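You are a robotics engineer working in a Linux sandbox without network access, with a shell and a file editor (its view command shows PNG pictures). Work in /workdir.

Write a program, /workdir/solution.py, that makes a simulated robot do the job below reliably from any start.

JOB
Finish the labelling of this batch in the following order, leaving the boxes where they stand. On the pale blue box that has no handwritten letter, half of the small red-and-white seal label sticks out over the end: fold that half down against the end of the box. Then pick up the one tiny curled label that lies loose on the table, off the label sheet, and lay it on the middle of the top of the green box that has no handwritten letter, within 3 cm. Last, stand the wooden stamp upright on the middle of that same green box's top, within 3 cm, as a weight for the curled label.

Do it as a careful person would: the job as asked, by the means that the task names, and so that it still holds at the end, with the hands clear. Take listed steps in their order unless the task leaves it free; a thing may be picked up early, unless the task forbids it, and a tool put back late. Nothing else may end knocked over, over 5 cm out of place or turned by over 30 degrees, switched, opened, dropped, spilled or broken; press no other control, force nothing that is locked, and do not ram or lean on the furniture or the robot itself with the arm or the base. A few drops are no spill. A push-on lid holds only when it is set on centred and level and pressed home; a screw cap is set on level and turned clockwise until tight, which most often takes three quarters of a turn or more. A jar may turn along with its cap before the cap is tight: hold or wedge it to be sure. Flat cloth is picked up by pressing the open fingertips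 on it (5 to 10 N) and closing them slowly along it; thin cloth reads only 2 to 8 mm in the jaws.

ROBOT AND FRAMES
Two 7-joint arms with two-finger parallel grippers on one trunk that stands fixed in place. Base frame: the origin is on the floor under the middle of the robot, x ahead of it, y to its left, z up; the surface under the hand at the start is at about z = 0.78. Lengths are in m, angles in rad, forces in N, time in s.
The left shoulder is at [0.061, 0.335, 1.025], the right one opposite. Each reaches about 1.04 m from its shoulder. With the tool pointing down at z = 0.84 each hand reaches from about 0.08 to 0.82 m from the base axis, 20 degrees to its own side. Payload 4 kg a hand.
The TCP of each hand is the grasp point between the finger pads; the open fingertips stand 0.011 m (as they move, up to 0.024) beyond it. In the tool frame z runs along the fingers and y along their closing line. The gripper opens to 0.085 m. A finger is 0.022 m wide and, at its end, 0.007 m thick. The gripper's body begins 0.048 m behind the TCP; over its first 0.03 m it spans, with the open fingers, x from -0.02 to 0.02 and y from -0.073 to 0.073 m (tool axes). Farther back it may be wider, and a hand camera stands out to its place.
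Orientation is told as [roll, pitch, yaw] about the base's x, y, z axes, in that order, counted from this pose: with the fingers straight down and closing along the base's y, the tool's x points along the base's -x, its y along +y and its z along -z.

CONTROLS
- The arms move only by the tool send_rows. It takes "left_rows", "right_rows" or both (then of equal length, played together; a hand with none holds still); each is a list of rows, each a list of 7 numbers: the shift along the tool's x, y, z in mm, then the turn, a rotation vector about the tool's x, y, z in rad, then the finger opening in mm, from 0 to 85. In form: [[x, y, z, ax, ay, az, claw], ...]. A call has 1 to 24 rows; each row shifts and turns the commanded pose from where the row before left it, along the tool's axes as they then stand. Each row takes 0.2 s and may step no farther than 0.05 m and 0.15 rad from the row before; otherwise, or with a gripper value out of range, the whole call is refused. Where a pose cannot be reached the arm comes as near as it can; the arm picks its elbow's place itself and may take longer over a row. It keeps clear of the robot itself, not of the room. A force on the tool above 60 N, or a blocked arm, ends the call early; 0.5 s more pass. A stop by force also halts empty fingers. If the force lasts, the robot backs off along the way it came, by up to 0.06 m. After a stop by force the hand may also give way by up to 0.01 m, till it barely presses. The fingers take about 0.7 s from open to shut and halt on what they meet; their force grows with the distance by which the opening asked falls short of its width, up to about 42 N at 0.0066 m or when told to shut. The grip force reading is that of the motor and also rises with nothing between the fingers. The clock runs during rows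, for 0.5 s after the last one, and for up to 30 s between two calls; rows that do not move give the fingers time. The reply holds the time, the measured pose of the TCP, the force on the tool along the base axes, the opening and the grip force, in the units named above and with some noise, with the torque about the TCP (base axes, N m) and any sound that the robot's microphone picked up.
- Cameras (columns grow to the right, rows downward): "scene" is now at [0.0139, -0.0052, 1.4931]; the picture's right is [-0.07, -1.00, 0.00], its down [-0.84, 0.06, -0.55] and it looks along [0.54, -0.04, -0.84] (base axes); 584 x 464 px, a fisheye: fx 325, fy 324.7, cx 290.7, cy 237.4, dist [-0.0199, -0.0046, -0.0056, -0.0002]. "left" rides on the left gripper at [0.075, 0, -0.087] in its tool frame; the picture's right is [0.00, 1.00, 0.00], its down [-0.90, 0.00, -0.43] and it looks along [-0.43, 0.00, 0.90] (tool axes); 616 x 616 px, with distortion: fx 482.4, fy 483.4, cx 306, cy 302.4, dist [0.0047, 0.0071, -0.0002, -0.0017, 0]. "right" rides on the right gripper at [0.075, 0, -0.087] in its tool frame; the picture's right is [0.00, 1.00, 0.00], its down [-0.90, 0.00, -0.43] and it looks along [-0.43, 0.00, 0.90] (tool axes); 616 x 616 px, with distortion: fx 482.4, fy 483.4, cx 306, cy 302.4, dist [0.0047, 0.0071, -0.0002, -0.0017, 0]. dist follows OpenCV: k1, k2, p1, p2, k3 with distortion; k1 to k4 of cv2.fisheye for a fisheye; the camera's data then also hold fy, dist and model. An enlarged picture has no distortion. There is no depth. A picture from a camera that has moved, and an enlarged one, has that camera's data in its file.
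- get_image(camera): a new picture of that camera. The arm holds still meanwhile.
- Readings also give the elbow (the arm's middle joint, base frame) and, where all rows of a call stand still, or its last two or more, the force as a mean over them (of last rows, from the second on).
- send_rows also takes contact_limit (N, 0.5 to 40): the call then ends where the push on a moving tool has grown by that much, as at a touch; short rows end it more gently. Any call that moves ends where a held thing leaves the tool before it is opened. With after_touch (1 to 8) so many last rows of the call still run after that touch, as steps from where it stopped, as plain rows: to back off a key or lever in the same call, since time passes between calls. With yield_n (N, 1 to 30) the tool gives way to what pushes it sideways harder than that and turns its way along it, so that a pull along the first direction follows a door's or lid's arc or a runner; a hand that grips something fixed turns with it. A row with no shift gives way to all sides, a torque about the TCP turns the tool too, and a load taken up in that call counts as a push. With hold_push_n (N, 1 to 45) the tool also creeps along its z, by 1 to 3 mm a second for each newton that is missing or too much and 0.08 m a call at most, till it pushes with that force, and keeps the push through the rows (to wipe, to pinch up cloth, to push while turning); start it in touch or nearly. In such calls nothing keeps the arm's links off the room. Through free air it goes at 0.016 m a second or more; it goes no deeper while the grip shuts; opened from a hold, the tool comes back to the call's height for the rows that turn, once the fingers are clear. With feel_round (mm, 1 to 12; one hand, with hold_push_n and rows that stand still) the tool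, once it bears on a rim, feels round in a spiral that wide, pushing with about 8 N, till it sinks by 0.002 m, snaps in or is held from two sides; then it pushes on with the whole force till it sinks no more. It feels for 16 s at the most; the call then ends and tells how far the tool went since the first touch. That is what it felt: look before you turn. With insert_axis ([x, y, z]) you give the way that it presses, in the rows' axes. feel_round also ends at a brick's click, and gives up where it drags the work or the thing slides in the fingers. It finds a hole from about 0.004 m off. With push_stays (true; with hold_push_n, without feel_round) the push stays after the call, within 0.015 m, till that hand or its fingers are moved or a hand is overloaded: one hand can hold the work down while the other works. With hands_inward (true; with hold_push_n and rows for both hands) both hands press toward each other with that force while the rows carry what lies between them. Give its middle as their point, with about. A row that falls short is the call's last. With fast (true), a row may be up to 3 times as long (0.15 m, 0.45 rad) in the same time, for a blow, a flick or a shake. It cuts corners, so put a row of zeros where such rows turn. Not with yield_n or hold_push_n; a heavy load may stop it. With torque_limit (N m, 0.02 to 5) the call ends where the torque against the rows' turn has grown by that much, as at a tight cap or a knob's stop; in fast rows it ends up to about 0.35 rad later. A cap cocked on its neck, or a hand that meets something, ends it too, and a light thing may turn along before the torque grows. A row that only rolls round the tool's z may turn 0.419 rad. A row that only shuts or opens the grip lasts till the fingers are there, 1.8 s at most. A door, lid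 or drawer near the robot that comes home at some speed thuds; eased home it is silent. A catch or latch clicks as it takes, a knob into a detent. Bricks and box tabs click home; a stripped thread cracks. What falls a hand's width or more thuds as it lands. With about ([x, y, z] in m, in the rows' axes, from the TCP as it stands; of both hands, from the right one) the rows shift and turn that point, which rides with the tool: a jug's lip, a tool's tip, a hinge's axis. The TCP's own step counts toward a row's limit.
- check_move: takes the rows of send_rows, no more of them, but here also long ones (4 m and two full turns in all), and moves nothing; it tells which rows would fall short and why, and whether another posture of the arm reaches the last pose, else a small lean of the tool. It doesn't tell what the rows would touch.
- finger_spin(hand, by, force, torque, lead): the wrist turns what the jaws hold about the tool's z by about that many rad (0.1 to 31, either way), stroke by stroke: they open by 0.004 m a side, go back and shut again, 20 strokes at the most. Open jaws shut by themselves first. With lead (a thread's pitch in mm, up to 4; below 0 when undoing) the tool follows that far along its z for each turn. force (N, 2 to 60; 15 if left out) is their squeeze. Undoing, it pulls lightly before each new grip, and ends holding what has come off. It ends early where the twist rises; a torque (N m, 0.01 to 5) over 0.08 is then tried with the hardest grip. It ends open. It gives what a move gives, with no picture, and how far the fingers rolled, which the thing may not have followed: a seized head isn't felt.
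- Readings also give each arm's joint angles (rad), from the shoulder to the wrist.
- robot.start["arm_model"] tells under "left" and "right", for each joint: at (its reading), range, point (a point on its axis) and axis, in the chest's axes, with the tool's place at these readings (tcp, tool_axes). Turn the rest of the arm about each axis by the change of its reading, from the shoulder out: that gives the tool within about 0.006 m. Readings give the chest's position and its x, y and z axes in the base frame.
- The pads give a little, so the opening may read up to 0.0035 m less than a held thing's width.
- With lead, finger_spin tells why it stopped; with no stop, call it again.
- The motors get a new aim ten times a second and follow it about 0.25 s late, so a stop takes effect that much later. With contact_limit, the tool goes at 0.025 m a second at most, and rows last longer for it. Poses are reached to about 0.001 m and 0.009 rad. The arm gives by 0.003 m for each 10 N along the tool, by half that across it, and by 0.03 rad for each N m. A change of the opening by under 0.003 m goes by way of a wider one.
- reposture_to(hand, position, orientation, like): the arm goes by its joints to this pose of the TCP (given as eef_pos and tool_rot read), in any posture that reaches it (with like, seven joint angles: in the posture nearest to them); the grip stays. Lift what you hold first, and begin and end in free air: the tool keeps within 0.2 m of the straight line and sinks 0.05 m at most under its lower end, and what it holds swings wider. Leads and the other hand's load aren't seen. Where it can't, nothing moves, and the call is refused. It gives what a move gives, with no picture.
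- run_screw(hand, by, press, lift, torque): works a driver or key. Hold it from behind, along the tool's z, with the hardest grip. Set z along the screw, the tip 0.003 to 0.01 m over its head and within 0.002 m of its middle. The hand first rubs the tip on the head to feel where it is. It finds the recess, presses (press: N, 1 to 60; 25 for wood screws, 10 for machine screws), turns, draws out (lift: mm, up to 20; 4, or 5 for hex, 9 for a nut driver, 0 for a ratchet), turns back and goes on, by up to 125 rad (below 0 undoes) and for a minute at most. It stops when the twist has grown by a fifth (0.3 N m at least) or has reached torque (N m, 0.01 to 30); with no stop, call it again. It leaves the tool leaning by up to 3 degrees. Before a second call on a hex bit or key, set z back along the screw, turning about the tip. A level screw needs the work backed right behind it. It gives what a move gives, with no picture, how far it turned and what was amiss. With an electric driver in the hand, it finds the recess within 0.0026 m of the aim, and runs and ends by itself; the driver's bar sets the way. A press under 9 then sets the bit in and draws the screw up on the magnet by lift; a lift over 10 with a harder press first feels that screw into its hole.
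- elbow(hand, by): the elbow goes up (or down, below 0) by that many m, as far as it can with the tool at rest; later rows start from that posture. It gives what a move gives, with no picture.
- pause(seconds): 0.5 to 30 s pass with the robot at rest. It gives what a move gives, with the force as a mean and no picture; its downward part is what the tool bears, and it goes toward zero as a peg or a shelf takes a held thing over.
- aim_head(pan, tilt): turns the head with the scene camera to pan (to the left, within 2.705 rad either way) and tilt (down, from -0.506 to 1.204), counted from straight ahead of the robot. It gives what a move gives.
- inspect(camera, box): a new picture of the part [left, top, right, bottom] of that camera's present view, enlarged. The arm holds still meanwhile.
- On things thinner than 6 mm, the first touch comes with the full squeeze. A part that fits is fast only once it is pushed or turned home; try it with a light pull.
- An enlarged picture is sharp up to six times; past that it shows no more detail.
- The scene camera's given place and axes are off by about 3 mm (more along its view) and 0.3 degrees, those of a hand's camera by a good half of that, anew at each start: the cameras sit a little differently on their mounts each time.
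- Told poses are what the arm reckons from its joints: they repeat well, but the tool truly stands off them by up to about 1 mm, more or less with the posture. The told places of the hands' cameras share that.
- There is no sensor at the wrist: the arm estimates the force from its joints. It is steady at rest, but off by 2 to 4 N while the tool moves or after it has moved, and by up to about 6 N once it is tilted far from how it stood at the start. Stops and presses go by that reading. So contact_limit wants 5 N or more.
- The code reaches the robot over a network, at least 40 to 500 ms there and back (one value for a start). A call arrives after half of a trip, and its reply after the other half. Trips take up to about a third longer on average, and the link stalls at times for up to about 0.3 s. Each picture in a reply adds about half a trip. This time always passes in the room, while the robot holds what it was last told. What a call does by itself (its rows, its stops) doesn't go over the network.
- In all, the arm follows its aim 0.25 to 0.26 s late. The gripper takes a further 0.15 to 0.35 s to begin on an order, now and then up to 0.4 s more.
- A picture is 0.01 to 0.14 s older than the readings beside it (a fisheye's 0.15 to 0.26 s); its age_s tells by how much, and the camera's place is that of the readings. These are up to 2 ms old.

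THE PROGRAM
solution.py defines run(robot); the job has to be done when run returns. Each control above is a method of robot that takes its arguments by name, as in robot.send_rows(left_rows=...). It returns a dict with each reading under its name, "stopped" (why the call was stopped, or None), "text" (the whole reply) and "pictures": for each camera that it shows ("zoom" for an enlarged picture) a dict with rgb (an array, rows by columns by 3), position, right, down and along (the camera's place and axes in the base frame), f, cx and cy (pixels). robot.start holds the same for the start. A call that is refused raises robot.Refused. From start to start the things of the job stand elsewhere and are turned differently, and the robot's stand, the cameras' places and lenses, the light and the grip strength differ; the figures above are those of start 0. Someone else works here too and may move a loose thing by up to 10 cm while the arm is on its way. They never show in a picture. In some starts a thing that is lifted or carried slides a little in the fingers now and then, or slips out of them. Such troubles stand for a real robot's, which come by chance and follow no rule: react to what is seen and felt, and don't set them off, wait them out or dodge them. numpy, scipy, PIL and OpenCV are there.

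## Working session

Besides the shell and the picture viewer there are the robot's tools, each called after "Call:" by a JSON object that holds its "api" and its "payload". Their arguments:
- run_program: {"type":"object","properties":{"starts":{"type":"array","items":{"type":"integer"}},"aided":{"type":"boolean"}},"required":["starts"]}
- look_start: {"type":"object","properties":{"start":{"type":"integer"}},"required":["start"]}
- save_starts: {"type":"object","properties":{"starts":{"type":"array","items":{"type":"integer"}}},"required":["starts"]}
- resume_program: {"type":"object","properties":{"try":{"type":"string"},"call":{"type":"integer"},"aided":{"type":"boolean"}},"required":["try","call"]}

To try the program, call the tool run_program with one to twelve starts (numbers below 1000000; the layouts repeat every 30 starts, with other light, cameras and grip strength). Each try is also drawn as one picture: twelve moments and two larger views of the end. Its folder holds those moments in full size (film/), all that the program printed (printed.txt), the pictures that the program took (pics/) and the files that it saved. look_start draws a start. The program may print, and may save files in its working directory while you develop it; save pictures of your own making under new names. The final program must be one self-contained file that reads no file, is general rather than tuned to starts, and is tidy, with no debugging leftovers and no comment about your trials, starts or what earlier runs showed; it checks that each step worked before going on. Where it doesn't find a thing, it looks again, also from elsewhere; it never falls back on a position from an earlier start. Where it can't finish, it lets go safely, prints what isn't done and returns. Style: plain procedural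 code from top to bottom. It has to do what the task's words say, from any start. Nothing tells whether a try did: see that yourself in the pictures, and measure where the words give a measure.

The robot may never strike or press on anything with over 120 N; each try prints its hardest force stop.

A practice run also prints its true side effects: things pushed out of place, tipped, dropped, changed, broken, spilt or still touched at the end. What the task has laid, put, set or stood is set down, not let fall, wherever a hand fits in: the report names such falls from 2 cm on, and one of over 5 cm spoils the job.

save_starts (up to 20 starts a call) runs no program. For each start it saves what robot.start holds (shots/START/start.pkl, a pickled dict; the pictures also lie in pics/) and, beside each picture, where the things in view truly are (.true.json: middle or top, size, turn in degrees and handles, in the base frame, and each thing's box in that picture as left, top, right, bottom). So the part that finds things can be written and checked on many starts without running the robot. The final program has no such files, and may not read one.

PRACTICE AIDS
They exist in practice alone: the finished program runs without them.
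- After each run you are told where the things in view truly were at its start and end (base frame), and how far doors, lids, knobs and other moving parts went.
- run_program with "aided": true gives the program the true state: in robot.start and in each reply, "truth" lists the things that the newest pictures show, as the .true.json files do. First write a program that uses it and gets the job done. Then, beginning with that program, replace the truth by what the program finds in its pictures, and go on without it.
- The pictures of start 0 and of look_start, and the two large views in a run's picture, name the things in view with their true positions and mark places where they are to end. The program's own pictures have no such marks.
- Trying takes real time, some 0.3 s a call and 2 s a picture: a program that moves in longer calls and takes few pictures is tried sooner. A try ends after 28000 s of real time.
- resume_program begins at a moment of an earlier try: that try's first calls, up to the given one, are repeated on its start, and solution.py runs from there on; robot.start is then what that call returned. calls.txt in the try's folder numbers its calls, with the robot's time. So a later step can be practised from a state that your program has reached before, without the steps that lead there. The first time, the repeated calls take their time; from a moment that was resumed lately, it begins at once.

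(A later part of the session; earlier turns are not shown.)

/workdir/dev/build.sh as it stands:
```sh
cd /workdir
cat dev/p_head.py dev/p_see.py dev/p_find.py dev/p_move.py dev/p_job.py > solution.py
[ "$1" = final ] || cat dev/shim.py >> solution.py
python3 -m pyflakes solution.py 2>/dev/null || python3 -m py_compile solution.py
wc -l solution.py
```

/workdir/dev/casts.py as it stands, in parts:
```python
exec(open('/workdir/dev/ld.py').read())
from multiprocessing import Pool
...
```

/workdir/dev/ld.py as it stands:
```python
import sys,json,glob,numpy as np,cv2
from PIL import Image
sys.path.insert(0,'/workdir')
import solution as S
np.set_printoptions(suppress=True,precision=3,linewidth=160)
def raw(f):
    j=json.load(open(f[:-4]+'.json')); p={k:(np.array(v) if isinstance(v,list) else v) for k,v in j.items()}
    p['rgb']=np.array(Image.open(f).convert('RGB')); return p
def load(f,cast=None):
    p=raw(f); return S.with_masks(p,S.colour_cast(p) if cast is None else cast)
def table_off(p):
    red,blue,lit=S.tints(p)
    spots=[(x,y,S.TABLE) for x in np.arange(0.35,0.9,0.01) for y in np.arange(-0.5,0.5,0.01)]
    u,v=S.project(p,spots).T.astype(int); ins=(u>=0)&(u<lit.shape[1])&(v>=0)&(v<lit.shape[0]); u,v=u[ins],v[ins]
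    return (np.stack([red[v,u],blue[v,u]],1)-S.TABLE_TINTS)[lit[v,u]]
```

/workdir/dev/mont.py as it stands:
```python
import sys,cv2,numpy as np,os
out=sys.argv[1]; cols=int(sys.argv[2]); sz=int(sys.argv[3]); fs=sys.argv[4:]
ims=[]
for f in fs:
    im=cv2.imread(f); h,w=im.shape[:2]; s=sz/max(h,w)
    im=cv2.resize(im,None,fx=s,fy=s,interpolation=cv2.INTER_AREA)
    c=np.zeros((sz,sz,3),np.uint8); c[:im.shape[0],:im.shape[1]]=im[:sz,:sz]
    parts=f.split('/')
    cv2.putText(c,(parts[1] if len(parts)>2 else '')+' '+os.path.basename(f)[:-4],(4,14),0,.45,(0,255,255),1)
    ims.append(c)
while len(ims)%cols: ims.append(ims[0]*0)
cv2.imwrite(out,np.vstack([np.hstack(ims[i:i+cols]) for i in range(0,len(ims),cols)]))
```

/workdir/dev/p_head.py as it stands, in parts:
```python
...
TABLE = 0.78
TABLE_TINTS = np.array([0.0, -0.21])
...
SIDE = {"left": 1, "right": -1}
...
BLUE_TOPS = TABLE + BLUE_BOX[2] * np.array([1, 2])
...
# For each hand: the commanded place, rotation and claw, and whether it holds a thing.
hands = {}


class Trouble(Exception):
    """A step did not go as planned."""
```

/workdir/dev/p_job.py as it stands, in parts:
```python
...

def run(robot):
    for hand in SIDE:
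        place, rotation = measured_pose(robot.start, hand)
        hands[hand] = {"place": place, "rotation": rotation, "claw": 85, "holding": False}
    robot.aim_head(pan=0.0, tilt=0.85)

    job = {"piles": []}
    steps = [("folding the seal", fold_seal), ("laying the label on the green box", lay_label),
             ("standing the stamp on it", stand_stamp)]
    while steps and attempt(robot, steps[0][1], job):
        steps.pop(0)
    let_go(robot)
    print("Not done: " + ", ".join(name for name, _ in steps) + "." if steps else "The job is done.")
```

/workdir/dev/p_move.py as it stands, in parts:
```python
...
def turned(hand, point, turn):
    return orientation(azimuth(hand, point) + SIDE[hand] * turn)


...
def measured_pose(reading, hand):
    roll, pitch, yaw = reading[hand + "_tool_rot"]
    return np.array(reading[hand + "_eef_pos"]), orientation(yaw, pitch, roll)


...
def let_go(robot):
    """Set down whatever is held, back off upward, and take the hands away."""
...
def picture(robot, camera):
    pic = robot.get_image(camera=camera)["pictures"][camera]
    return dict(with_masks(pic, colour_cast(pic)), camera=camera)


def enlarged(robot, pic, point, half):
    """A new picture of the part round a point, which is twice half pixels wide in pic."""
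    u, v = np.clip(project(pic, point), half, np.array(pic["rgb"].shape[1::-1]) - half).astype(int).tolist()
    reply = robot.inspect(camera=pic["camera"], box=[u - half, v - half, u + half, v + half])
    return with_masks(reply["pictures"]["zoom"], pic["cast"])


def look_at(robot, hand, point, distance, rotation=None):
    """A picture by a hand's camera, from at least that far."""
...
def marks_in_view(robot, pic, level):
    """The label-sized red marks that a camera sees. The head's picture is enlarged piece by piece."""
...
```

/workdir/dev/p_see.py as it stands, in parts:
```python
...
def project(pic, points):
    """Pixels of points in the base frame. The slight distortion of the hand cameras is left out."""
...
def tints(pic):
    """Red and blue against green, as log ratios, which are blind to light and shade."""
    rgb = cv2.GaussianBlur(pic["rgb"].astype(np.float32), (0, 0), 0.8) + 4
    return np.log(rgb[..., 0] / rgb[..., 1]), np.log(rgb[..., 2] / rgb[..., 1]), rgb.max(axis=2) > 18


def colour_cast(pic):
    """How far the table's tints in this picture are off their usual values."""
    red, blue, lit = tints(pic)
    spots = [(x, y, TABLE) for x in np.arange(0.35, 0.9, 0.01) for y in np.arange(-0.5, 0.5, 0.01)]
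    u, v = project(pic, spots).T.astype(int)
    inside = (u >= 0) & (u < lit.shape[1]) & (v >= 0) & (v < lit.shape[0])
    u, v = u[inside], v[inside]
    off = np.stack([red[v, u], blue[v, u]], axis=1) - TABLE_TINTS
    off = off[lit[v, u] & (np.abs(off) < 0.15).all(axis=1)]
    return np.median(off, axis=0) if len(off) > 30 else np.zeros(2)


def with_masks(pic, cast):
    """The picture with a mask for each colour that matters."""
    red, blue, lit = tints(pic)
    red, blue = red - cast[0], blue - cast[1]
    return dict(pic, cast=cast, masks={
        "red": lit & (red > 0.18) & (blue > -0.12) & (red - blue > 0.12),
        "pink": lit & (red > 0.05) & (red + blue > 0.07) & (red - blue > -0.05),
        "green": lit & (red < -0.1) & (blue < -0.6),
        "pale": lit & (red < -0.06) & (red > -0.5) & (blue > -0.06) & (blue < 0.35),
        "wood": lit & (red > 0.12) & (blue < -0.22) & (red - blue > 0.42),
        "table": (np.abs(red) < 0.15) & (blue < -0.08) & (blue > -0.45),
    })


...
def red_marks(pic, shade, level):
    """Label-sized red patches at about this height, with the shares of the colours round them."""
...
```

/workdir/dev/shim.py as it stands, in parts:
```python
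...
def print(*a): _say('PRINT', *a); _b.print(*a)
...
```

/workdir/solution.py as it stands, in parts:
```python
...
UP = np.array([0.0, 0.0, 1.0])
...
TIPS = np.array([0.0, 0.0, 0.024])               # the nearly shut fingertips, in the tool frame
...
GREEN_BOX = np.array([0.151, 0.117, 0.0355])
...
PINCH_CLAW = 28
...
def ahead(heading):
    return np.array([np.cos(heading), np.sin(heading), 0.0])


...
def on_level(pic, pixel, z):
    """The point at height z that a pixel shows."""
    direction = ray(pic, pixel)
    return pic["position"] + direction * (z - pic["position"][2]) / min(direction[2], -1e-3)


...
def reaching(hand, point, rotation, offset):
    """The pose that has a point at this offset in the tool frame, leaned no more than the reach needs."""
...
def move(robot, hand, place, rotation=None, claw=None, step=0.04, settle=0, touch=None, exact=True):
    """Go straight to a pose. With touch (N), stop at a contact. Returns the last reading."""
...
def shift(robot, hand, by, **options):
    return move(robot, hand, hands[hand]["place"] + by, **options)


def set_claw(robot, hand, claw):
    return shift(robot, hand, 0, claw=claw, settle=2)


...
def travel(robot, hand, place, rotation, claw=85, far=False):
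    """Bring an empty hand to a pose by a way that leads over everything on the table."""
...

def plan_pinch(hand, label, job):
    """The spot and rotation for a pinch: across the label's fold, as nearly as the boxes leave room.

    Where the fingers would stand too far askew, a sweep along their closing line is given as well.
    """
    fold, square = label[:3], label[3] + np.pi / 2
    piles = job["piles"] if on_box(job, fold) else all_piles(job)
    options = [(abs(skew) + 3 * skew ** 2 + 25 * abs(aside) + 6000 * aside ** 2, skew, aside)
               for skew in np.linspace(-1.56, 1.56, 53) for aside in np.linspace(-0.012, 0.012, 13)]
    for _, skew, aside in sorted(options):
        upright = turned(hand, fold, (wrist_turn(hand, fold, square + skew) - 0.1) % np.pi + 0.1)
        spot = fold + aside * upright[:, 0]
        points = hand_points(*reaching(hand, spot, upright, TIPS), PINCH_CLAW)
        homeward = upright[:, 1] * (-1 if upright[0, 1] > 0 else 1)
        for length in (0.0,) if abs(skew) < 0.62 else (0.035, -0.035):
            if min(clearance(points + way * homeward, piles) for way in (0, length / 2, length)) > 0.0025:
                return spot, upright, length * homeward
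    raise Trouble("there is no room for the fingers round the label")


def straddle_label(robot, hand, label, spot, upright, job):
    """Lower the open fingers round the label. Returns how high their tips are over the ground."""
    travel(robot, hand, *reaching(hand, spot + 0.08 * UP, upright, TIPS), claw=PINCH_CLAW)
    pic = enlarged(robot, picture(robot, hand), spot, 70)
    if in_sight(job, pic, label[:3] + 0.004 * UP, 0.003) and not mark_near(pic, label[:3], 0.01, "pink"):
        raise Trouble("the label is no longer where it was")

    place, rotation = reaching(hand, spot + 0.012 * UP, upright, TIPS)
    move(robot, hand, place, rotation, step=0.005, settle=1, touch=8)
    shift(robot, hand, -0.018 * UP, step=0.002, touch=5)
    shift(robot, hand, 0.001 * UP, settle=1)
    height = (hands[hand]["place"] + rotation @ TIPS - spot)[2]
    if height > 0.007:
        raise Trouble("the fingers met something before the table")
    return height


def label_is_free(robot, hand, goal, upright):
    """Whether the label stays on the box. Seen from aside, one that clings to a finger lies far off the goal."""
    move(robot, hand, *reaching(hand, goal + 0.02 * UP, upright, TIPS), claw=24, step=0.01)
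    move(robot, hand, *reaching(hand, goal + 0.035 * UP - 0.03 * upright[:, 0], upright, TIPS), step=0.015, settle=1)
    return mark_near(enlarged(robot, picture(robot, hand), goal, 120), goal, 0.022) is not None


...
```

View /workdir/v/a.png

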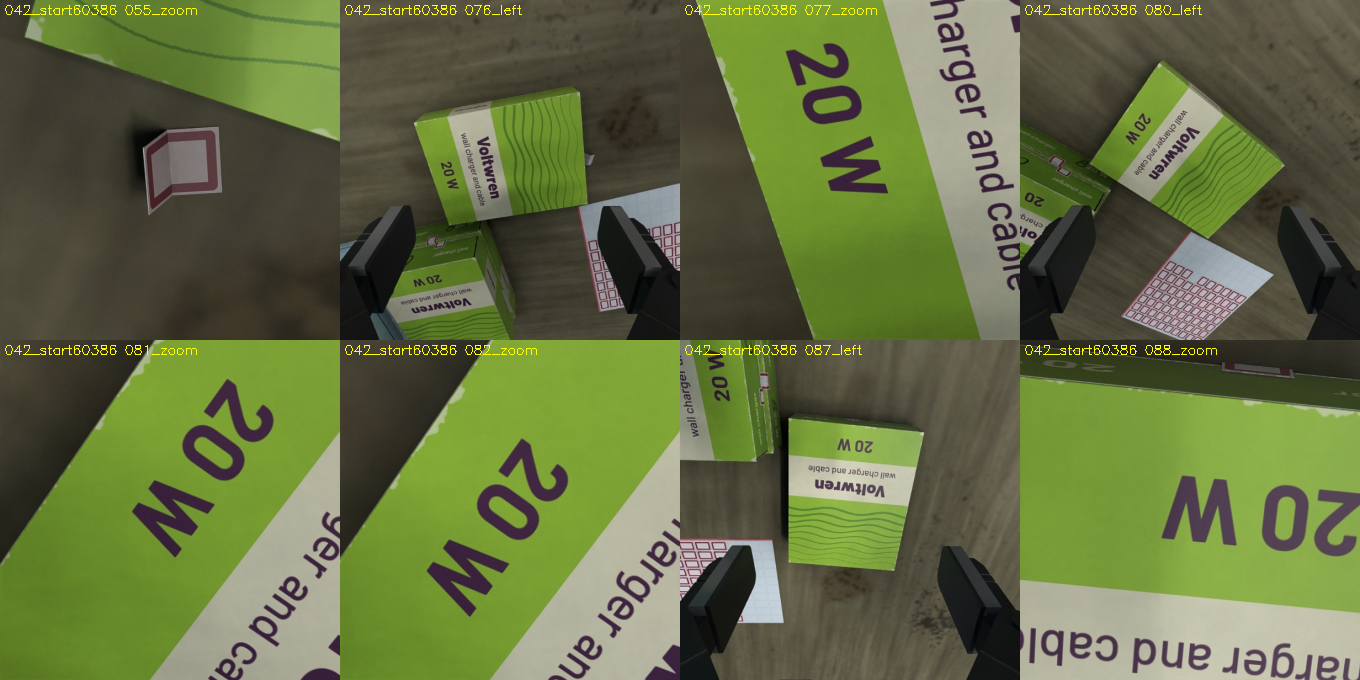

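```bash
cd /workdir && python3 - <<'E'
s=open('dev/p_see.py').read()
old=s[s.index("def colour_cast("):s.index("def with_masks(")]
new='''def colour_cast(camera, pic):
    """How far the table's tints in this picture are off their usual values.

    The table is told by the commonest tints in all the pictures that this camera has taken of it.
    """
    red, blue, lit = tints(pic)
    spots = [(x, y, TABLE) for x in np.arange(0.35, 0.9, 0.01) for y in np.arange(-0.5, 0.5, 0.01)]
    u, v = project(pic, spots).T.astype(int)
    inside = (u >= 0) & (u < lit.shape[1]) & (v >= 0) & (v < lit.shape[0])
    u, v = u[inside], v[inside]
    off = np.stack([red[v, u], blue[v, u]], axis=1)[lit[v, u]] - TABLE_TINTS
    edges = np.arange(-0.41, 0.42, 0.02)
    counts = tint_counts[camera] = tint_counts.get(camera, 0) + np.histogram2d(*off.T, bins=[edges, edges])[0]
    commonest = edges[list(np.unravel_index(cv2.GaussianBlur(counts, (0, 0), 1.5).argmax(), counts.shape))] + 0.01
    off = off[(np.abs(off - commonest) < 0.12).all(axis=1)]
    return np.median(off, axis=0) if len(off) > 30 else commonest


'''
open('dev/p_see.py','w').write(s.replace(old,new))
s=open('dev/p_head.py').read()
s=s.replace('''hands = {}
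''','''hands = {}
# For each camera: how often it has shown each pair of tints where the table is.
tint_counts = {}
''')
open('dev/p_head.py','w').write(s)
s=open('dev/p_move.py').read()
s=s.replace("colour_cast(pic))","colour_cast(camera, pic))")
open('dev/p_move.py','w').write(s)
s=open('dev/p_job.py').read()
s=s.replace('''def run(robot):
''','''def run(robot):
    tint_counts.clear()
''')
open('dev/p_job.py','w').write(s)
s=open('dev/ld.py').read()
s=s.replace("S.colour_cast(p) if","S.colour_cast(f.split('/pics')[0]+f.rsplit('_',1)[1],p) if")
open('dev/ld.py','w').write(s)
E
sh dev/build.sh final; cp solution.py dev/final_v3.py; python3 - <<'E'
exec(open('/workdir/dev/ld.py').read())
d='/workdir/runs/042_start60659/pics/'
for n in ['016_right','021_right','024_right']:
    p=load(d+n+'.png')
    print(n,'cast',p['cast'],[(m['place'],round(float(m['pale']),2),round(m['area']*1e6)) for m in S.red_marks(p,'pink',S.BLUE_TOPS[-1])][:4])
E
sed -n 48,64p runs/042_start60386/calls.txt | tr '\n' ';'
for d in 016_start3 016_start6 020_start3 020_start5 020_start6 020_start7; do echo; echo $d $(grep -n "PRINT T" runs/$d/log.txt | wc -l) $(grep -B3 "PRINT T DROP" runs/$d/log.txt | grep -E "^[0-9]+ " | tail -1 | cut -c1-100); done
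cat > dev/tentlook.py <<'E'

# ---- dev: pictures of a dropped label
def run(robot):
    for hand in SIDE:
        place, rotation = measured_pose(robot.start, hand)
        hands[hand] = {"place": place, "rotation": rotation, "claw": 85, "holding": False}
    let_go(robot)
    reply = robot.get_image(camera="scene")
    t = [x for x in reply["truth"] if x["name"].startswith("curled stray label")]
    print(t)
    point = np.array([*t[0]["centre"][:2], TABLE])
    marks_in_view(robot, picture(robot, "scene"), TABLE)
    for turn in (0.35, 1.2, 2.2):
        wide = look_at(robot, "left", point, 0.26, turned("left", point, turn))
        enlarged(robot, wide, point, 55)
    print([x for x in robot.get_image(camera="left")["truth"] if x["name"].startswith("curled stray label")])
E
cat dev/final_v3.py dev/tentlook.py > solution.py
```

```text
1079 solution.py
016_right cast [-0.179  0.057] [(array([ 0.704, -0.183,  0.903]), 1.0, 92), (array([ 0.705, -0.271,  0.903]), 1.0, 78), (array([ 0.657, -0.196,  0.903]), 1.0, 12), (array([ 0.657, -0.263,  0.903]), 1.0, 11)]
021_right cast [-0.178  0.054] [(array([ 0.705, -0.272,  0.903]), 1.0, 80), (array([ 0.705, -0.182,  0.903]), 1.0, 72), (array([ 0.657, -0.18 ,  0.903]), 1.0, 7), (array([ 0.656, -0.247,  0.903]), 1.0, 8)]
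024_right cast [-0.178  0.054] [(array([ 0.704, -0.271,  0.903]), 1.0, 87), (array([ 0.702, -0.183,  0.903]), 1.0, 80), (array([ 0.616, -0.119,  0.903]), 0.0, 18), (array([ 0.639, -0.259,  0.903]), 1.0, 14)]
48 53.9 s inspect;49 57.6 s send_rows;50 60.1 s send_rows;51 61.1 s send_rows;52 62.9 s send_rows;53 64.4 s send_rows;54 65.4 s send_rows;55 66.5 s pause;56 67.6 s send_rows;57 68.8 s send_rows;58 74.4 s reposture_to;59 76.4 s send_rows;60 80.0 s reposture_to;61 81.2 s send_rows;62 81.2 s get_image;63 82.4 s send_rows;64 82.5 s get_image;
016_start3 3 48 78.3 move<shift<set_claw l [0.6398, 0.1708, 0.8547] [-0.002, 0.002, 1.655] F [0.5, 2.0, 0.9] w 0.

016_start6 3 48 75.2 pinch_label<carry_label<lay_label l [0.728, 0.0378, 0.8541] [-0.091, 0.028, 1.55] F [1.1, 1.

020_start3 4 27 46.1 move<shift<set_claw l [0.6373, 0.1654, 0.8545] [0.002, 0.002, 1.115] F [0.6, 1.5, 0.5] w 0.0

020_start5 2 27 44.5 move<shift<set_claw l [0.7367, 0.0615, 0.8539] [-0.063, 0.052, 0.892] F [0.6, -0.2, 0.3] w 0

020_start6 4 73 123.1 move<shift<set_claw l [0.7365, 0.0664, 0.8541] [-0.049, 0.04, 1.16] F [-1.2, 0.2, 0.2] w 0.

020_start7 2 27 66.4 move<shift<set_claw l [0.5863, 0.0632, 0.8545] [0.002, 0.002, 1.937] F [1.4, 1.7, 0.9] w 0.0
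```

Call:
{"api": "resume_program", "payload": {"try": "042_start60386", "call": 55, "aided": true}}

```text
start 60386: the program ran to its end; ended at 90 s after 25 calls; force stops 0; side effects: curled stray label was let fall 4 cm into its place; picture: runs/043_start60386/film.png
truly, at the start (base frame, m): seal end of the loosely sealed speaker box middle [0.707, -0.271, 0.907], turned to 22.0 degrees (shut 0.0, open 90.0); curled stray label middle [0.638, 0.128, 0.78], turned 115.0 degrees; face of the half-sealed charger box top [0.616, 0.03, 0.816], turned 2.0 degrees; rubber stamp middle [0.358, -0.184, 0.819], turned -90.0 degrees; seal label middle [0.705, -0.271, 0.899], turned 95.0 degrees; flap of the loosely sealed speaker box middle [0.707, -0.272, 0.874], turned to -0.0 degrees (shut 0.0, open 70.0); seal label middle [0.707, -0.182, 0.899], turned 94.0 degrees; seal end of the sealed speaker box marked f middle [0.711, -0.182, 0.903], turned to 90.0 degrees (shut 0.0, open 90.0); flap of the sealed speaker box marked f middle [0.708, -0.181, 0.874], turned to -0.0 degrees (shut 0.0, open 70.0); seal label middle [0.707, -0.269, 0.837], turned 96.0 degrees; half-sealed charger box middle [0.616, 0.03, 0.798], turned 2.0 degrees; seal label middle [0.707, -0.179, 0.837], turned 97.0 degrees; flap of the sealed speaker box marked e middle [0.708, -0.266, 0.812], turned to 0.0 degrees (shut 0.0, open 70.0); flap of the half-sealed charger box middle [0.619, -0.044, 0.797], turned to 0.0 degrees (shut 0.0, open 70.0); curled stray label end middle [0.644, 0.131, 0.784], turned to -64.0 degrees (shut 0.0, open 90.0); flap of the sealed speaker box marked d middle [0.709, -0.18, 0.812], turned to 0.0 degrees (shut 0.0, open 70.0)
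truly, at the end (base frame, m): curled stray label middle [0.637, 0.12, 0.783], turned 159.0 degrees; face of the half-sealed charger box top [0.616, 0.03, 0.816], turned 2.0 degrees; rubber stamp middle [0.358, -0.184, 0.819], turned -90.0 degrees; half-sealed charger box middle [0.616, 0.03, 0.798], turned 2.0 degrees; flap of the sealed charger box marked c middle [0.702, -0.072, 0.832], turned to 0.0 degrees (shut 0.0, open 70.0); label sheet middle [0.706, 0.175, 0.78], turned -83.0 degrees; end of the label in the tenth column of the first  middle [0.757, 0.121, 0.781], turned to -0.0 degrees (shut 0.0, open 90.0); end of the label in the ninth column of the first  middle [0.756, 0.134, 0.781], turned to -0.0 degrees (shut 0.0, open 90.0); label in the tenth column of the first row middle [0.766, 0.122, 0.781], turned -83.0 degrees; end of the label in the eighth column of the first middle [0.754, 0.148, 0.781], turned to -0.0 degrees (shut 0.0, open 90.0); label in the ninth column of the first row middle [0.765, 0.136, 0.781], turned -83.0 degrees; label in the eighth column of the first row middle [0.763, 0.149, 0.781], turned -83.0 degrees; second strip of backing paper middle [0.738, 0.179, 0.78], turned to -4.0 degrees (shut 0.0, open 100.0); end of the label in the tenth column of the second middle [0.777, 0.124, 0.781], turned to 0.0 degrees (shut 0.0, open 90.0); flap of the sealed charger box marked b middle [0.698, -0.069, 0.799], turned to 0.0 degrees (shut 0.0, open 70.0); end of the label in the ninth column of the second middle [0.775, 0.137, 0.781], turned to 0.0 degrees (shut 0.0, open 90.0)
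truly, parts that move: seal end of the loosely sealed speaker box turns from 0 (shut) to 90 (open) degrees: 22 at the start, 22 to 90.1 on the way, 90 at the end; flap of the loosely sealed speaker box turns from 0 (shut) to 70 (open) degrees: -0 at the start, -0 to -0 on the way, 0 at the end; seal end of the sealed speaker box marked f turns from 0 (shut) to 90 (open) degrees: 90 at the start, 90 to 90 on the way, 90 at the end; flap of the sealed speaker box marked f turns from 0 (shut) to 70 (open) degrees: -0 at the start, -0 to -0 on the way, -0 at the end; flap of the sealed speaker box marked e turns from 0 (shut) to 70 (open) degrees: 0 at the start, 0 to 0 on the way, -0 at the end; flap of the half-sealed charger box turns from 0 (shut) to 70 (open) degrees: 0 at the start, 0 to 0 on the way, 0 at the end; curled stray label end turns from 0 (shut) to 90 (open) degrees: -64 at the start, -89.9 to -64 on the way, -86.8 at the end; flap of the sealed speaker box marked d turns from 0 (shut) to 70 (open) degrees: 0 at the start, 0 to 0 on the way, 0 at the end
[{'name': 'curled stray label', 'centre': [0.637, 0.12, 0.783], 'size': [0.012, 0.009, 0.0], 'yaw': 159.0, 'tilt': 137, 'foot_top_z': [0.78, 0.786]}]
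[{'name': 'curled stray label', 'centre': [0.637, 0.12, 0.783], 'size': [0.012, 0.009, 0.0], 'yaw': 159.0, 'tilt': 137, 'foot_top_z': [0.78, 0.786]}]
```

```bash
cd /workdir && cp dev/final_v3.py solution.py && ls runs/043_start60386/pics | grep png | tail -15 | tr '\n' ' ' && python3 dev/mont.py v/a.png 4 340 $(ls runs/043_start60386/pics/*.png | tail -13 | sed -n '2p;3p;7,12p')
```

```text
073_scene.png 074_scene.png 075_zoom.png 076_zoom.png 077_zoom.png 078_zoom.png 079_zoom.png 080_zoom.png 084_left.png 085_zoom.png 087_left.png 088_zoom.png 093_left.png 094_zoom.png 095_left.png 
```

View /workdir/v/a.png

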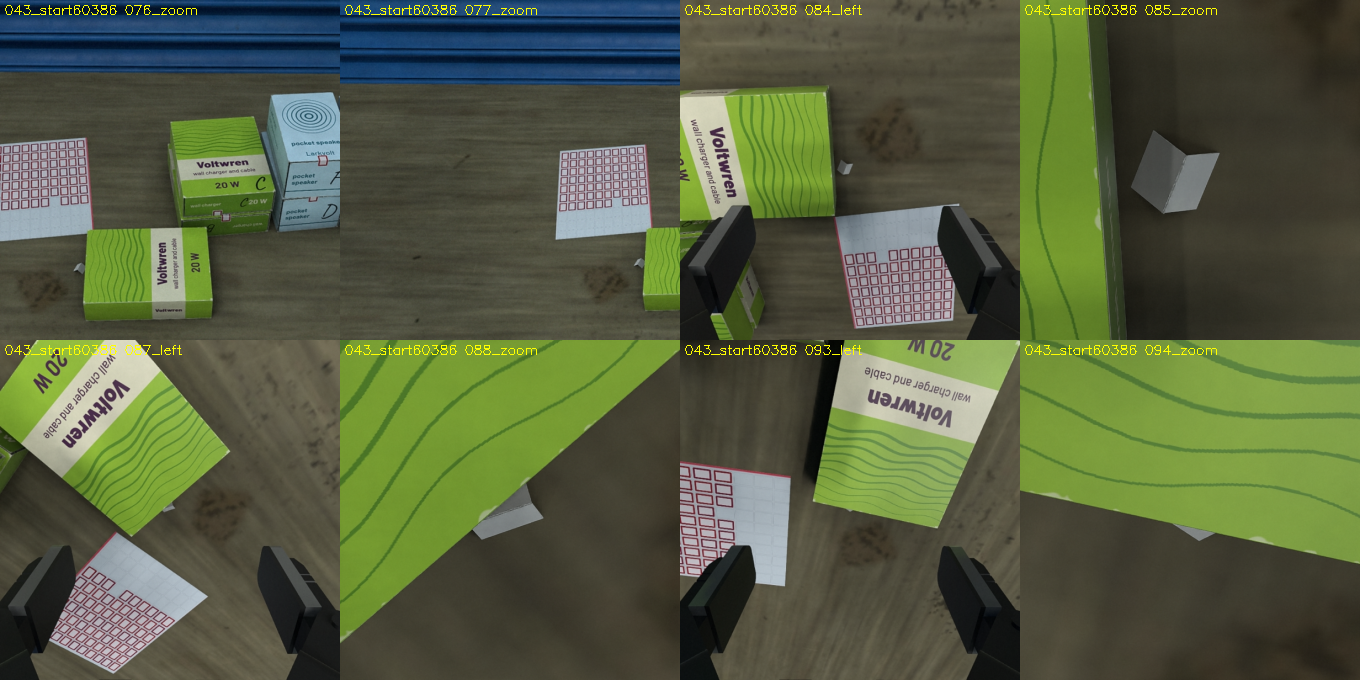

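```bash
cd /workdir && cat > dev/tent.py <<'E'

# ---- dev: handling a tented label, by the truth
def _t(robot, tag, cam="scene"):
    t = {x["name"]: x for x in robot.get_image(camera=cam).get("truth", [])}
    l = t.get("curled stray label", {}); e = t.get("curled stray label end", {})
    print(tag, l.get("centre"), l.get("yaw"), l.get("tilt"), e.get("now"))
    return l
def _label(l):
    h = np.radians(l["yaw"]) - np.pi / 2
    return np.array([*(np.array(l["centre"][:2]) + 0.0032 * ahead(h)[:2]), TABLE, h, -0.78])
def run(robot):
    for hand in SIDE:
        place, rotation = measured_pose(robot.start, hand)
        hands[hand] = {"place": place, "rotation": rotation, "claw": 85, "holding": False}
    let_go(robot)
    job = {"piles": [(np.array([0.775, -0.063, 0.851]), 0.1, GREEN_BOX)], "box": np.array([0.616, 0.03, 0.8155, -1.535])}
    hand = "left"
    for _ in range(4):
        label = _label(_t(robot, "look"))
        spot, upright, sweep = plan_pinch(hand, label, job)
        travel(robot, hand, *reaching(hand, spot + 0.08 * UP, upright, TIPS), claw=PINCH_CLAW)
        enlarged(robot, picture(robot, hand), spot, 70)
        move(robot, hand, *reaching(hand, spot + 0.012 * UP, upright, TIPS), step=0.005, settle=1, touch=8)
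        shift(robot, hand, -0.018 * UP, step=0.002, touch=5)
        shift(robot, hand, 0.001 * UP, settle=1)
        if not sweep.any():
            break
        print("sweep", sweep)
        shift(robot, hand, 0.001 * UP, settle=1)
        shift(robot, hand, 2 * sweep, step=0.003, touch=8)
        shift(robot, hand, -0.15 * sweep + 0.002 * UP, settle=1)
        let_go(robot)
    shot = lambda: enlarged(robot, picture(robot, hand), hands[hand]["place"] + hands[hand]["rotation"] @ TIPS, 100)
    print(set_claw(robot, hand, 0)[hand + "_grip_width"]); _t(robot, "pinched", hand); shot()
    goal = job["box"][:3]
    move(robot, hand, *reaching(hand, np.array([*spot[:2], 0.83]), upright, TIPS), step=0.01); shot()
    move(robot, hand, *reaching(hand, np.array([*goal[:2], 0.83]), upright, TIPS), step=0.02)
    move(robot, hand, *reaching(hand, goal + 0.004 * UP, upright, TIPS), step=0.004, settle=1, touch=5)
    set_claw(robot, hand, 6); _t(robot, "6", hand); shot()
    shift(robot, hand, 0.002 * UP, claw=24, settle=2); _t(robot, "24", hand); shot()
    print(label_is_free(robot, hand, goal, upright)); _t(robot, "up", hand)
E
cat dev/final_v3.py dev/tent.py > solution.py
```

```text
(no output)
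```

Call:
{"api": "resume_program", "payload": {"try": "042_start60386", "call": 55, "aided": true}}

```text
start 60386: the program ran to its end; ended at 172 s after 67 calls; force stops 0; side effects: label stray is still touched; picture: runs/044_start60386/film.png
truly, at the start (base frame, m): seal end of the loosely sealed speaker box middle [0.707, -0.271, 0.907], turned to 22.0 degrees (shut 0.0, open 90.0); curled stray label middle [0.638, 0.128, 0.78], turned 115.0 degrees; face of the half-sealed charger box top [0.616, 0.03, 0.816], turned 2.0 degrees; rubber stamp middle [0.358, -0.184, 0.819], turned -90.0 degrees; seal label middle [0.705, -0.271, 0.899], turned 95.0 degrees; flap of the loosely sealed speaker box middle [0.707, -0.272, 0.874], turned to -0.0 degrees (shut 0.0, open 70.0); seal label middle [0.707, -0.182, 0.899], turned 94.0 degrees; seal end of the sealed speaker box marked f middle [0.711, -0.182, 0.903], turned to 90.0 degrees (shut 0.0, open 90.0); flap of the sealed speaker box marked f middle [0.708, -0.181, 0.874], turned to -0.0 degrees (shut 0.0, open 70.0); seal label middle [0.707, -0.269, 0.837], turned 96.0 degrees; half-sealed charger box middle [0.616, 0.03, 0.798], turned 2.0 degrees; seal label middle [0.707, -0.179, 0.837], turned 97.0 degrees; flap of the sealed speaker box marked e middle [0.708, -0.266, 0.812], turned to 0.0 degrees (shut 0.0, open 70.0); flap of the half-sealed charger box middle [0.619, -0.044, 0.797], turned to 0.0 degrees (shut 0.0, open 70.0); curled stray label end middle [0.644, 0.131, 0.784], turned to -64.0 degrees (shut 0.0, open 90.0); flap of the sealed speaker box marked d middle [0.709, -0.18, 0.812], turned to 0.0 degrees (shut 0.0, open 70.0)
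truly, at the end (base frame, m): curled stray label middle [0.607, 0.052, 0.845], turned 87.0 degrees; face of the half-sealed charger box top [0.616, 0.03, 0.815], turned 2.0 degrees; rubber stamp middle [0.358, -0.184, 0.819], turned -90.0 degrees; curled stray label end middle [0.599, 0.049, 0.845], turned to -36.4 degrees (shut 0.0, open 90.0); half-sealed charger box middle [0.616, 0.03, 0.798], turned 2.0 degrees; flap of the sealed charger box marked c middle [0.702, -0.072, 0.832], turned to 0.0 degrees (shut 0.0, open 70.0); flap of the sealed charger box marked b middle [0.698, -0.069, 0.799], turned to 0.0 degrees (shut 0.0, open 70.0); label sheet middle [0.706, 0.175, 0.78], turned -82.0 degrees; second strip of backing paper middle [0.739, 0.179, 0.78], turned to -4.0 degrees (shut 0.0, open 100.0); sealed charger box marked c middle [0.775, -0.063, 0.833], turned -84.0 degrees; sealed charger box marked b middle [0.771, -0.06, 0.798], turned 97.0 degrees; card tray middle [0.771, -0.06, 0.796], turned -83.0 degrees; end of the label in the second column of the first middle [0.744, 0.228, 0.781], turned to -0.0 degrees (shut 0.0, open 90.0); end of the label in the first column of the first  middle [0.742, 0.241, 0.781], turned to -0.0 degrees (shut 0.0, open 90.0); label in the seventh column of the fourth row middle [0.82, 0.17, 0.781], turned -82.0 degrees; end of the label in the seventh column of the fift middle [0.83, 0.171, 0.781], turned to 0.0 degrees (shut 0.0, open 90.0)
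truly, parts that move: seal end of the loosely sealed speaker box turns from 0 (shut) to 90 (open) degrees: 22 at the start, 22 to 22 on the way, 22 at the end; flap of the loosely sealed speaker box turns from 0 (shut) to 70 (open) degrees: -0 at the start, -0 to -0 on the way, 0 at the end; seal end of the sealed speaker box marked f turns from 0 (shut) to 90 (open) degrees: 90 at the start, 90 to 90 on the way, 90 at the end; flap of the sealed speaker box marked f turns from 0 (shut) to 70 (open) degrees: -0 at the start, -0 to -0 on the way, -0 at the end; flap of the sealed speaker box marked e turns from 0 (shut) to 70 (open) degrees: 0 at the start, 0 to 0 on the way, -0 at the end; flap of the half-sealed charger box turns from 0 (shut) to 70 (open) degrees: 0 at the start, 0 to 0 on the way, 0 at the end; curled stray label end turns from 0 (shut) to 90 (open) degrees: -64 at the start, -86.8 to -35.1 on the way, -36.4 at the end; flap of the sealed speaker box marked d turns from 0 (shut) to 70 (open) degrees: 0 at the start, 0 to 0 on the way, 0 at the end
look [0.637, 0.12, 0.783] 159.0 137 None
sweep [ 0.03097541  0.01629491 -0.        ]
look [0.641, 0.119, 0.783] 156.0 141 None
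sweep [ 0.03178577  0.01465145 -0.        ]
look [0.435, 0.578, 1.034] 68.0 104 -35.2
0.0
pinched [0.429, 0.567, 0.787] -20.0 71 -35.9
6 [0.606, 0.017, 0.822] 43.0 91 -36.4
24 [0.599, 0.021, 0.823] 87.0 95 -36.4
False
up [0.607, 0.052, 0.845] 111.0 102 -36.4
```

```bash
cd /workdir && cp dev/final_v3.py solution.py && d=$(ls -d runs/044*) && python3 dev/mont.py v/a.png 4 300 $(ls $d/pics/*_zoom.png | tail -8)
```

```text
(no output)
```

View /workdir/v/a.png

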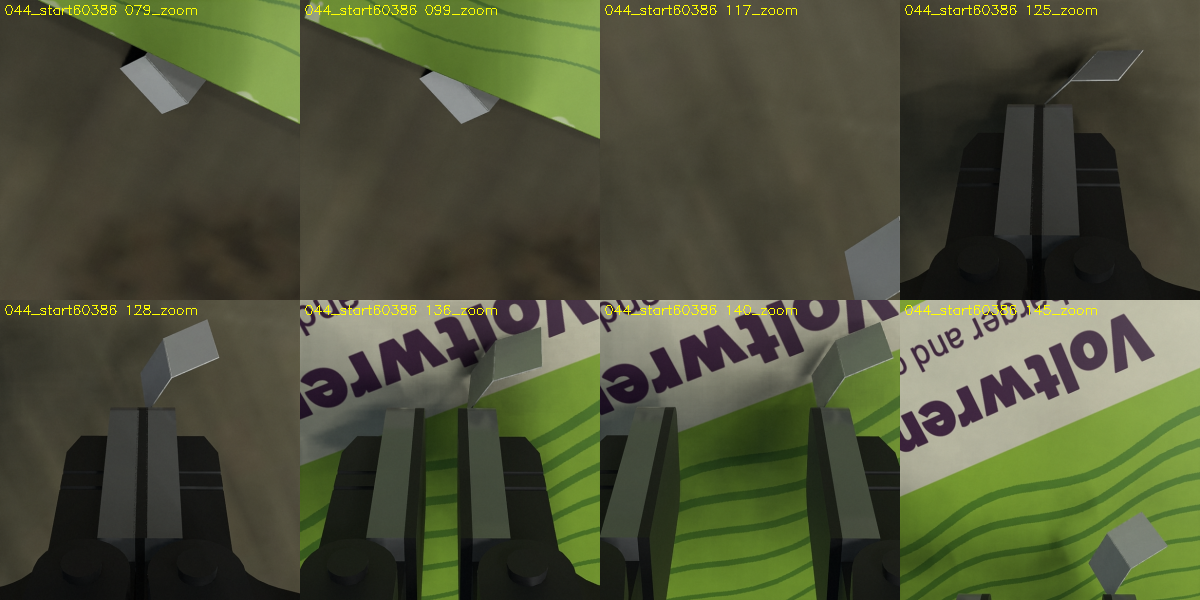

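```bash
cd /workdir && python3 - <<'E'
src=open('dev/final_v3.py').read()
plan=src[src.index("def plan_pinch("):src.index("def straddle_label(")]
plan=plan.replace("for skew in np.linspace(-1.56, 1.56, 53) for aside in np.linspace(-0.012, 0.012, 13)]","for skew in (0, -0.15, 0.15, 1.57, 1.45, -1.45) for aside in np.linspace(-0.008, 0.008, 9)]").replace("(0.035, -0.035)","(0.06, -0.06)")
s=open('dev/tent.py').read()
s=s.replace("def run(robot):",plan+"def run(robot):").replace("2 * sweep","sweep").replace("+ 0.0032 * ahead(h)","+ SIGN * 0.0032 * ahead(h)").replace("def _t(","SIGN = 1\ndef _t(")
s=s.replace('''        print("sweep", sweep)
        shift(robot, hand, 0.001 * UP, settle=1)
''','''        print("sweep", sweep, spot, label)
''')
open('dev/tent.py','w').write(s)
E
cat dev/final_v3.py dev/tent.py > solution.py; python3 - <<'E'
exec(open('/workdir/dev/ld.py').read())
d='/workdir/runs/043_start60386/pics/'
w=load(d+'084_left.png'); p=load(d+'085_zoom.png',w['cast']); s=616/340 if p['rgb'].shape[0]==616 else p['rgb'].shape[0]/340
print('ridge ends',S.on_level(p,np.array([1186-1020,156])*s,0.7864),S.on_level(p,np.array([1164-1020,212])*s,0.7864))
r,b,_=S.tints(p)
for n,(x,y) in dict(dark=(1157,175),bright=(1192,185),table=(1250,250),shadow=(1135,230)).items():
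    u,v=int((x-1020)*s),int(y*s); print(n,p['rgb'][v,u],round(r[v,u]-p['cast'][0],2),round(b[v,u]-p['cast'][1],2))
E
```

```text
ridge ends [0.631 0.119 0.786] [0.642 0.115 0.786]
dark [72 74 70] -0.07 -0.03
bright [121 128 128] -0.08 0.02
table [63 60 47] 0.0 -0.23
shadow [44 42 32] -0.0 -0.24
```

Call:
{"api": "resume_program", "payload": {"try": "042_start60386", "call": 55, "aided": true}}

```text
start 60386: the program ran to its end; ended at 139 s after 51 calls; force stops 0; side effects: none; picture: runs/045_start60386/film.png
truly, at the start (base frame, m): seal end of the loosely sealed speaker box middle [0.707, -0.271, 0.907], turned to 22.0 degrees (shut 0.0, open 90.0); curled stray label middle [0.638, 0.128, 0.78], turned 115.0 degrees; face of the half-sealed charger box top [0.616, 0.03, 0.816], turned 2.0 degrees; rubber stamp middle [0.358, -0.184, 0.819], turned -90.0 degrees; seal label middle [0.705, -0.271, 0.899], turned 95.0 degrees; flap of the loosely sealed speaker box middle [0.707, -0.272, 0.874], turned to -0.0 degrees (shut 0.0, open 70.0); seal label middle [0.707, -0.182, 0.899], turned 94.0 degrees; seal end of the sealed speaker box marked f middle [0.711, -0.182, 0.903], turned to 90.0 degrees (shut 0.0, open 90.0); flap of the sealed speaker box marked f middle [0.708, -0.181, 0.874], turned to -0.0 degrees (shut 0.0, open 70.0); seal label middle [0.707, -0.269, 0.837], turned 96.0 degrees; half-sealed charger box middle [0.616, 0.03, 0.798], turned 2.0 degrees; seal label middle [0.707, -0.179, 0.837], turned 97.0 degrees; flap of the sealed speaker box marked e middle [0.708, -0.266, 0.812], turned to 0.0 degrees (shut 0.0, open 70.0); flap of the half-sealed charger box middle [0.619, -0.044, 0.797], turned to 0.0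 degrees (shut 0.0, open 70.0); curled stray label end middle [0.644, 0.131, 0.784], turned to -64.0 degrees (shut 0.0, open 90.0); flap of the sealed speaker box marked d middle [0.709, -0.18, 0.812], turned to 0.0 degrees (shut 0.0, open 70.0)
truly, at the end (base frame, m): face of the half-sealed charger box top [0.616, 0.03, 0.816], turned 2.0 degrees; rubber stamp middle [0.358, -0.184, 0.819], turned -90.0 degrees; half-sealed charger box middle [0.616, 0.03, 0.798], turned 2.0 degrees; flap of the sealed charger box marked c middle [0.702, -0.072, 0.832], turned to 0.0 degrees (shut 0.0, open 70.0); flap of the sealed charger box marked b middle [0.698, -0.069, 0.799], turned to 0.0 degrees (shut 0.0, open 70.0); label sheet middle [0.706, 0.175, 0.78], turned -83.0 degrees; second strip of backing paper middle [0.738, 0.179, 0.78], turned to -4.0 degrees (shut 0.0, open 100.0); sealed charger box marked c middle [0.775, -0.063, 0.833], turned -84.0 degrees; sealed charger box marked b middle [0.771, -0.06, 0.798], turned 97.0 degrees; flap of the sealed speaker box marked f middle [0.708, -0.181, 0.874], turned to -0.0 degrees (shut 0.0, open 70.0); flap of the sealed speaker box marked d middle [0.709, -0.18, 0.812], turned to 0.0 degrees (shut 0.0, open 70.0); sealed speaker box marked f middle [0.773, -0.176, 0.872], turned -86.0 degrees; sealed speaker box marked d middle [0.774, -0.172, 0.811], turned -83.0 degrees; flap of the loosely sealed speaker box middle [0.707, -0.272, 0.874], turned to 0.0 degrees (shut 0.0, open 70.0); flap of the sealed speaker box marked e middle [0.708, -0.266, 0.812], turned to -0.0 degrees (shut 0.0, open 70.0); loosely sealed speaker box middle [0.772, -0.266, 0.872], turned -85.0 degrees
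truly, parts that move: seal end of the loosely sealed speaker box turns from 0 (shut) to 90 (open) degrees: 22 at the start, 22 to 22 on the way, 22 at the end; flap of the loosely sealed speaker box turns from 0 (shut) to 70 (open) degrees: -0 at the start, -0 to -0 on the way, 0 at the end; seal end of the sealed speaker box marked f turns from 0 (shut) to 90 (open) degrees: 90 at the start, 90 to 90 on the way, 90 at the end; flap of the sealed speaker box marked f turns from 0 (shut) to 70 (open) degrees: -0 at the start, -0 to -0 on the way, -0 at the end; flap of the sealed speaker box marked e turns from 0 (shut) to 70 (open) degrees: 0 at the start, 0 to 0 on the way, -0 at the end; flap of the half-sealed charger box turns from 0 (shut) to 70 (open) degrees: 0 at the start, 0 to 0 on the way, 0 at the end; curled stray label end turns from 0 (shut) to 90 (open) degrees: -64 at the start, -86.8 to 125.1 on the way, 125 at the end; flap of the sealed speaker box marked d turns from 0 (shut) to 70 (open) degrees: 0 at the start, 0 to 0 on the way, 0 at the end
look [0.637, 0.12, 0.783] 159.0 137 None
sweep [-0.0581977   0.01459545  0.        ] [0.63960632 0.12880723 0.78      ] [ 0.63814678  0.12298746  0.78        1.20427718 -0.78      ]
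look [0.516, 0.522, 1.035] 136.0 137 3.7
0.0
pinched None None None 125.0
6 [0.546, 0.538, 0.78] -166.0 180 None
24 None None None None
False
up None None None None
```

```bash
cd /workdir && cp dev/final_v3.py solution.py && d=$(ls -d runs/045*) && python3 dev/mont.py v/a.png 4 300 $(ls $d/pics/*_zoom.png | tail -8)
```

```text
(no output)
```

View /workdir/v/a.png

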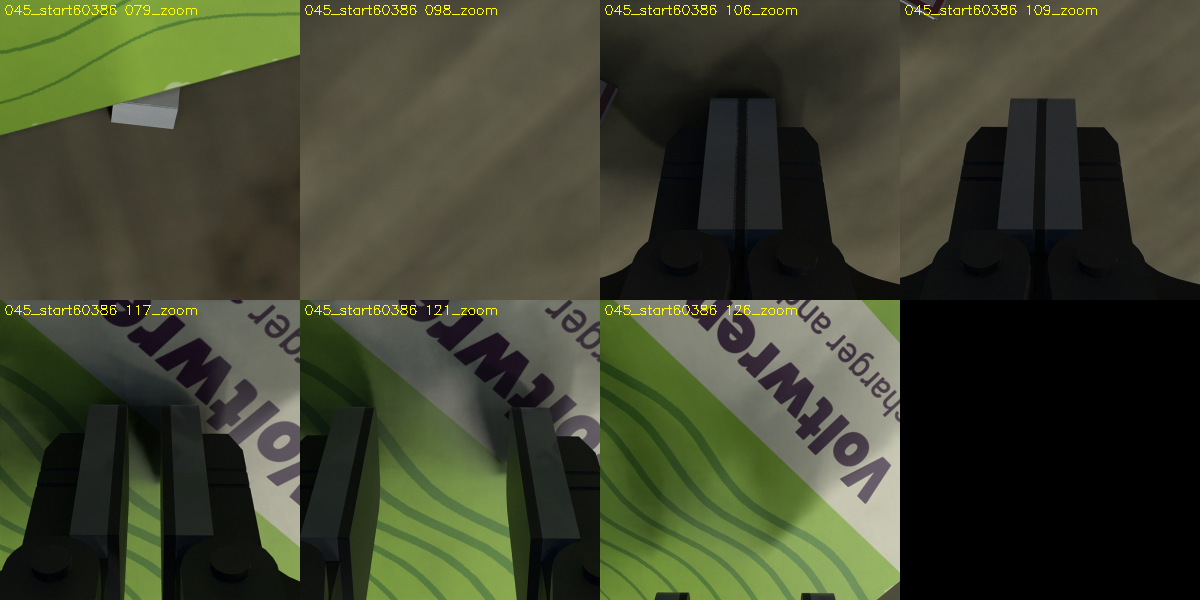

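```bash
cd /workdir && sh dev/build.sh final && wc -l solution.py && cmp solution.py dev/final_v3.py && echo same && python -c "import ast;ast.parse(open('solution.py').read())" && ls
```

```text
1079 solution.py
1079 solution.py
same
__pycache__
dev
pics
runs
shots
solution.py
start0
v
```

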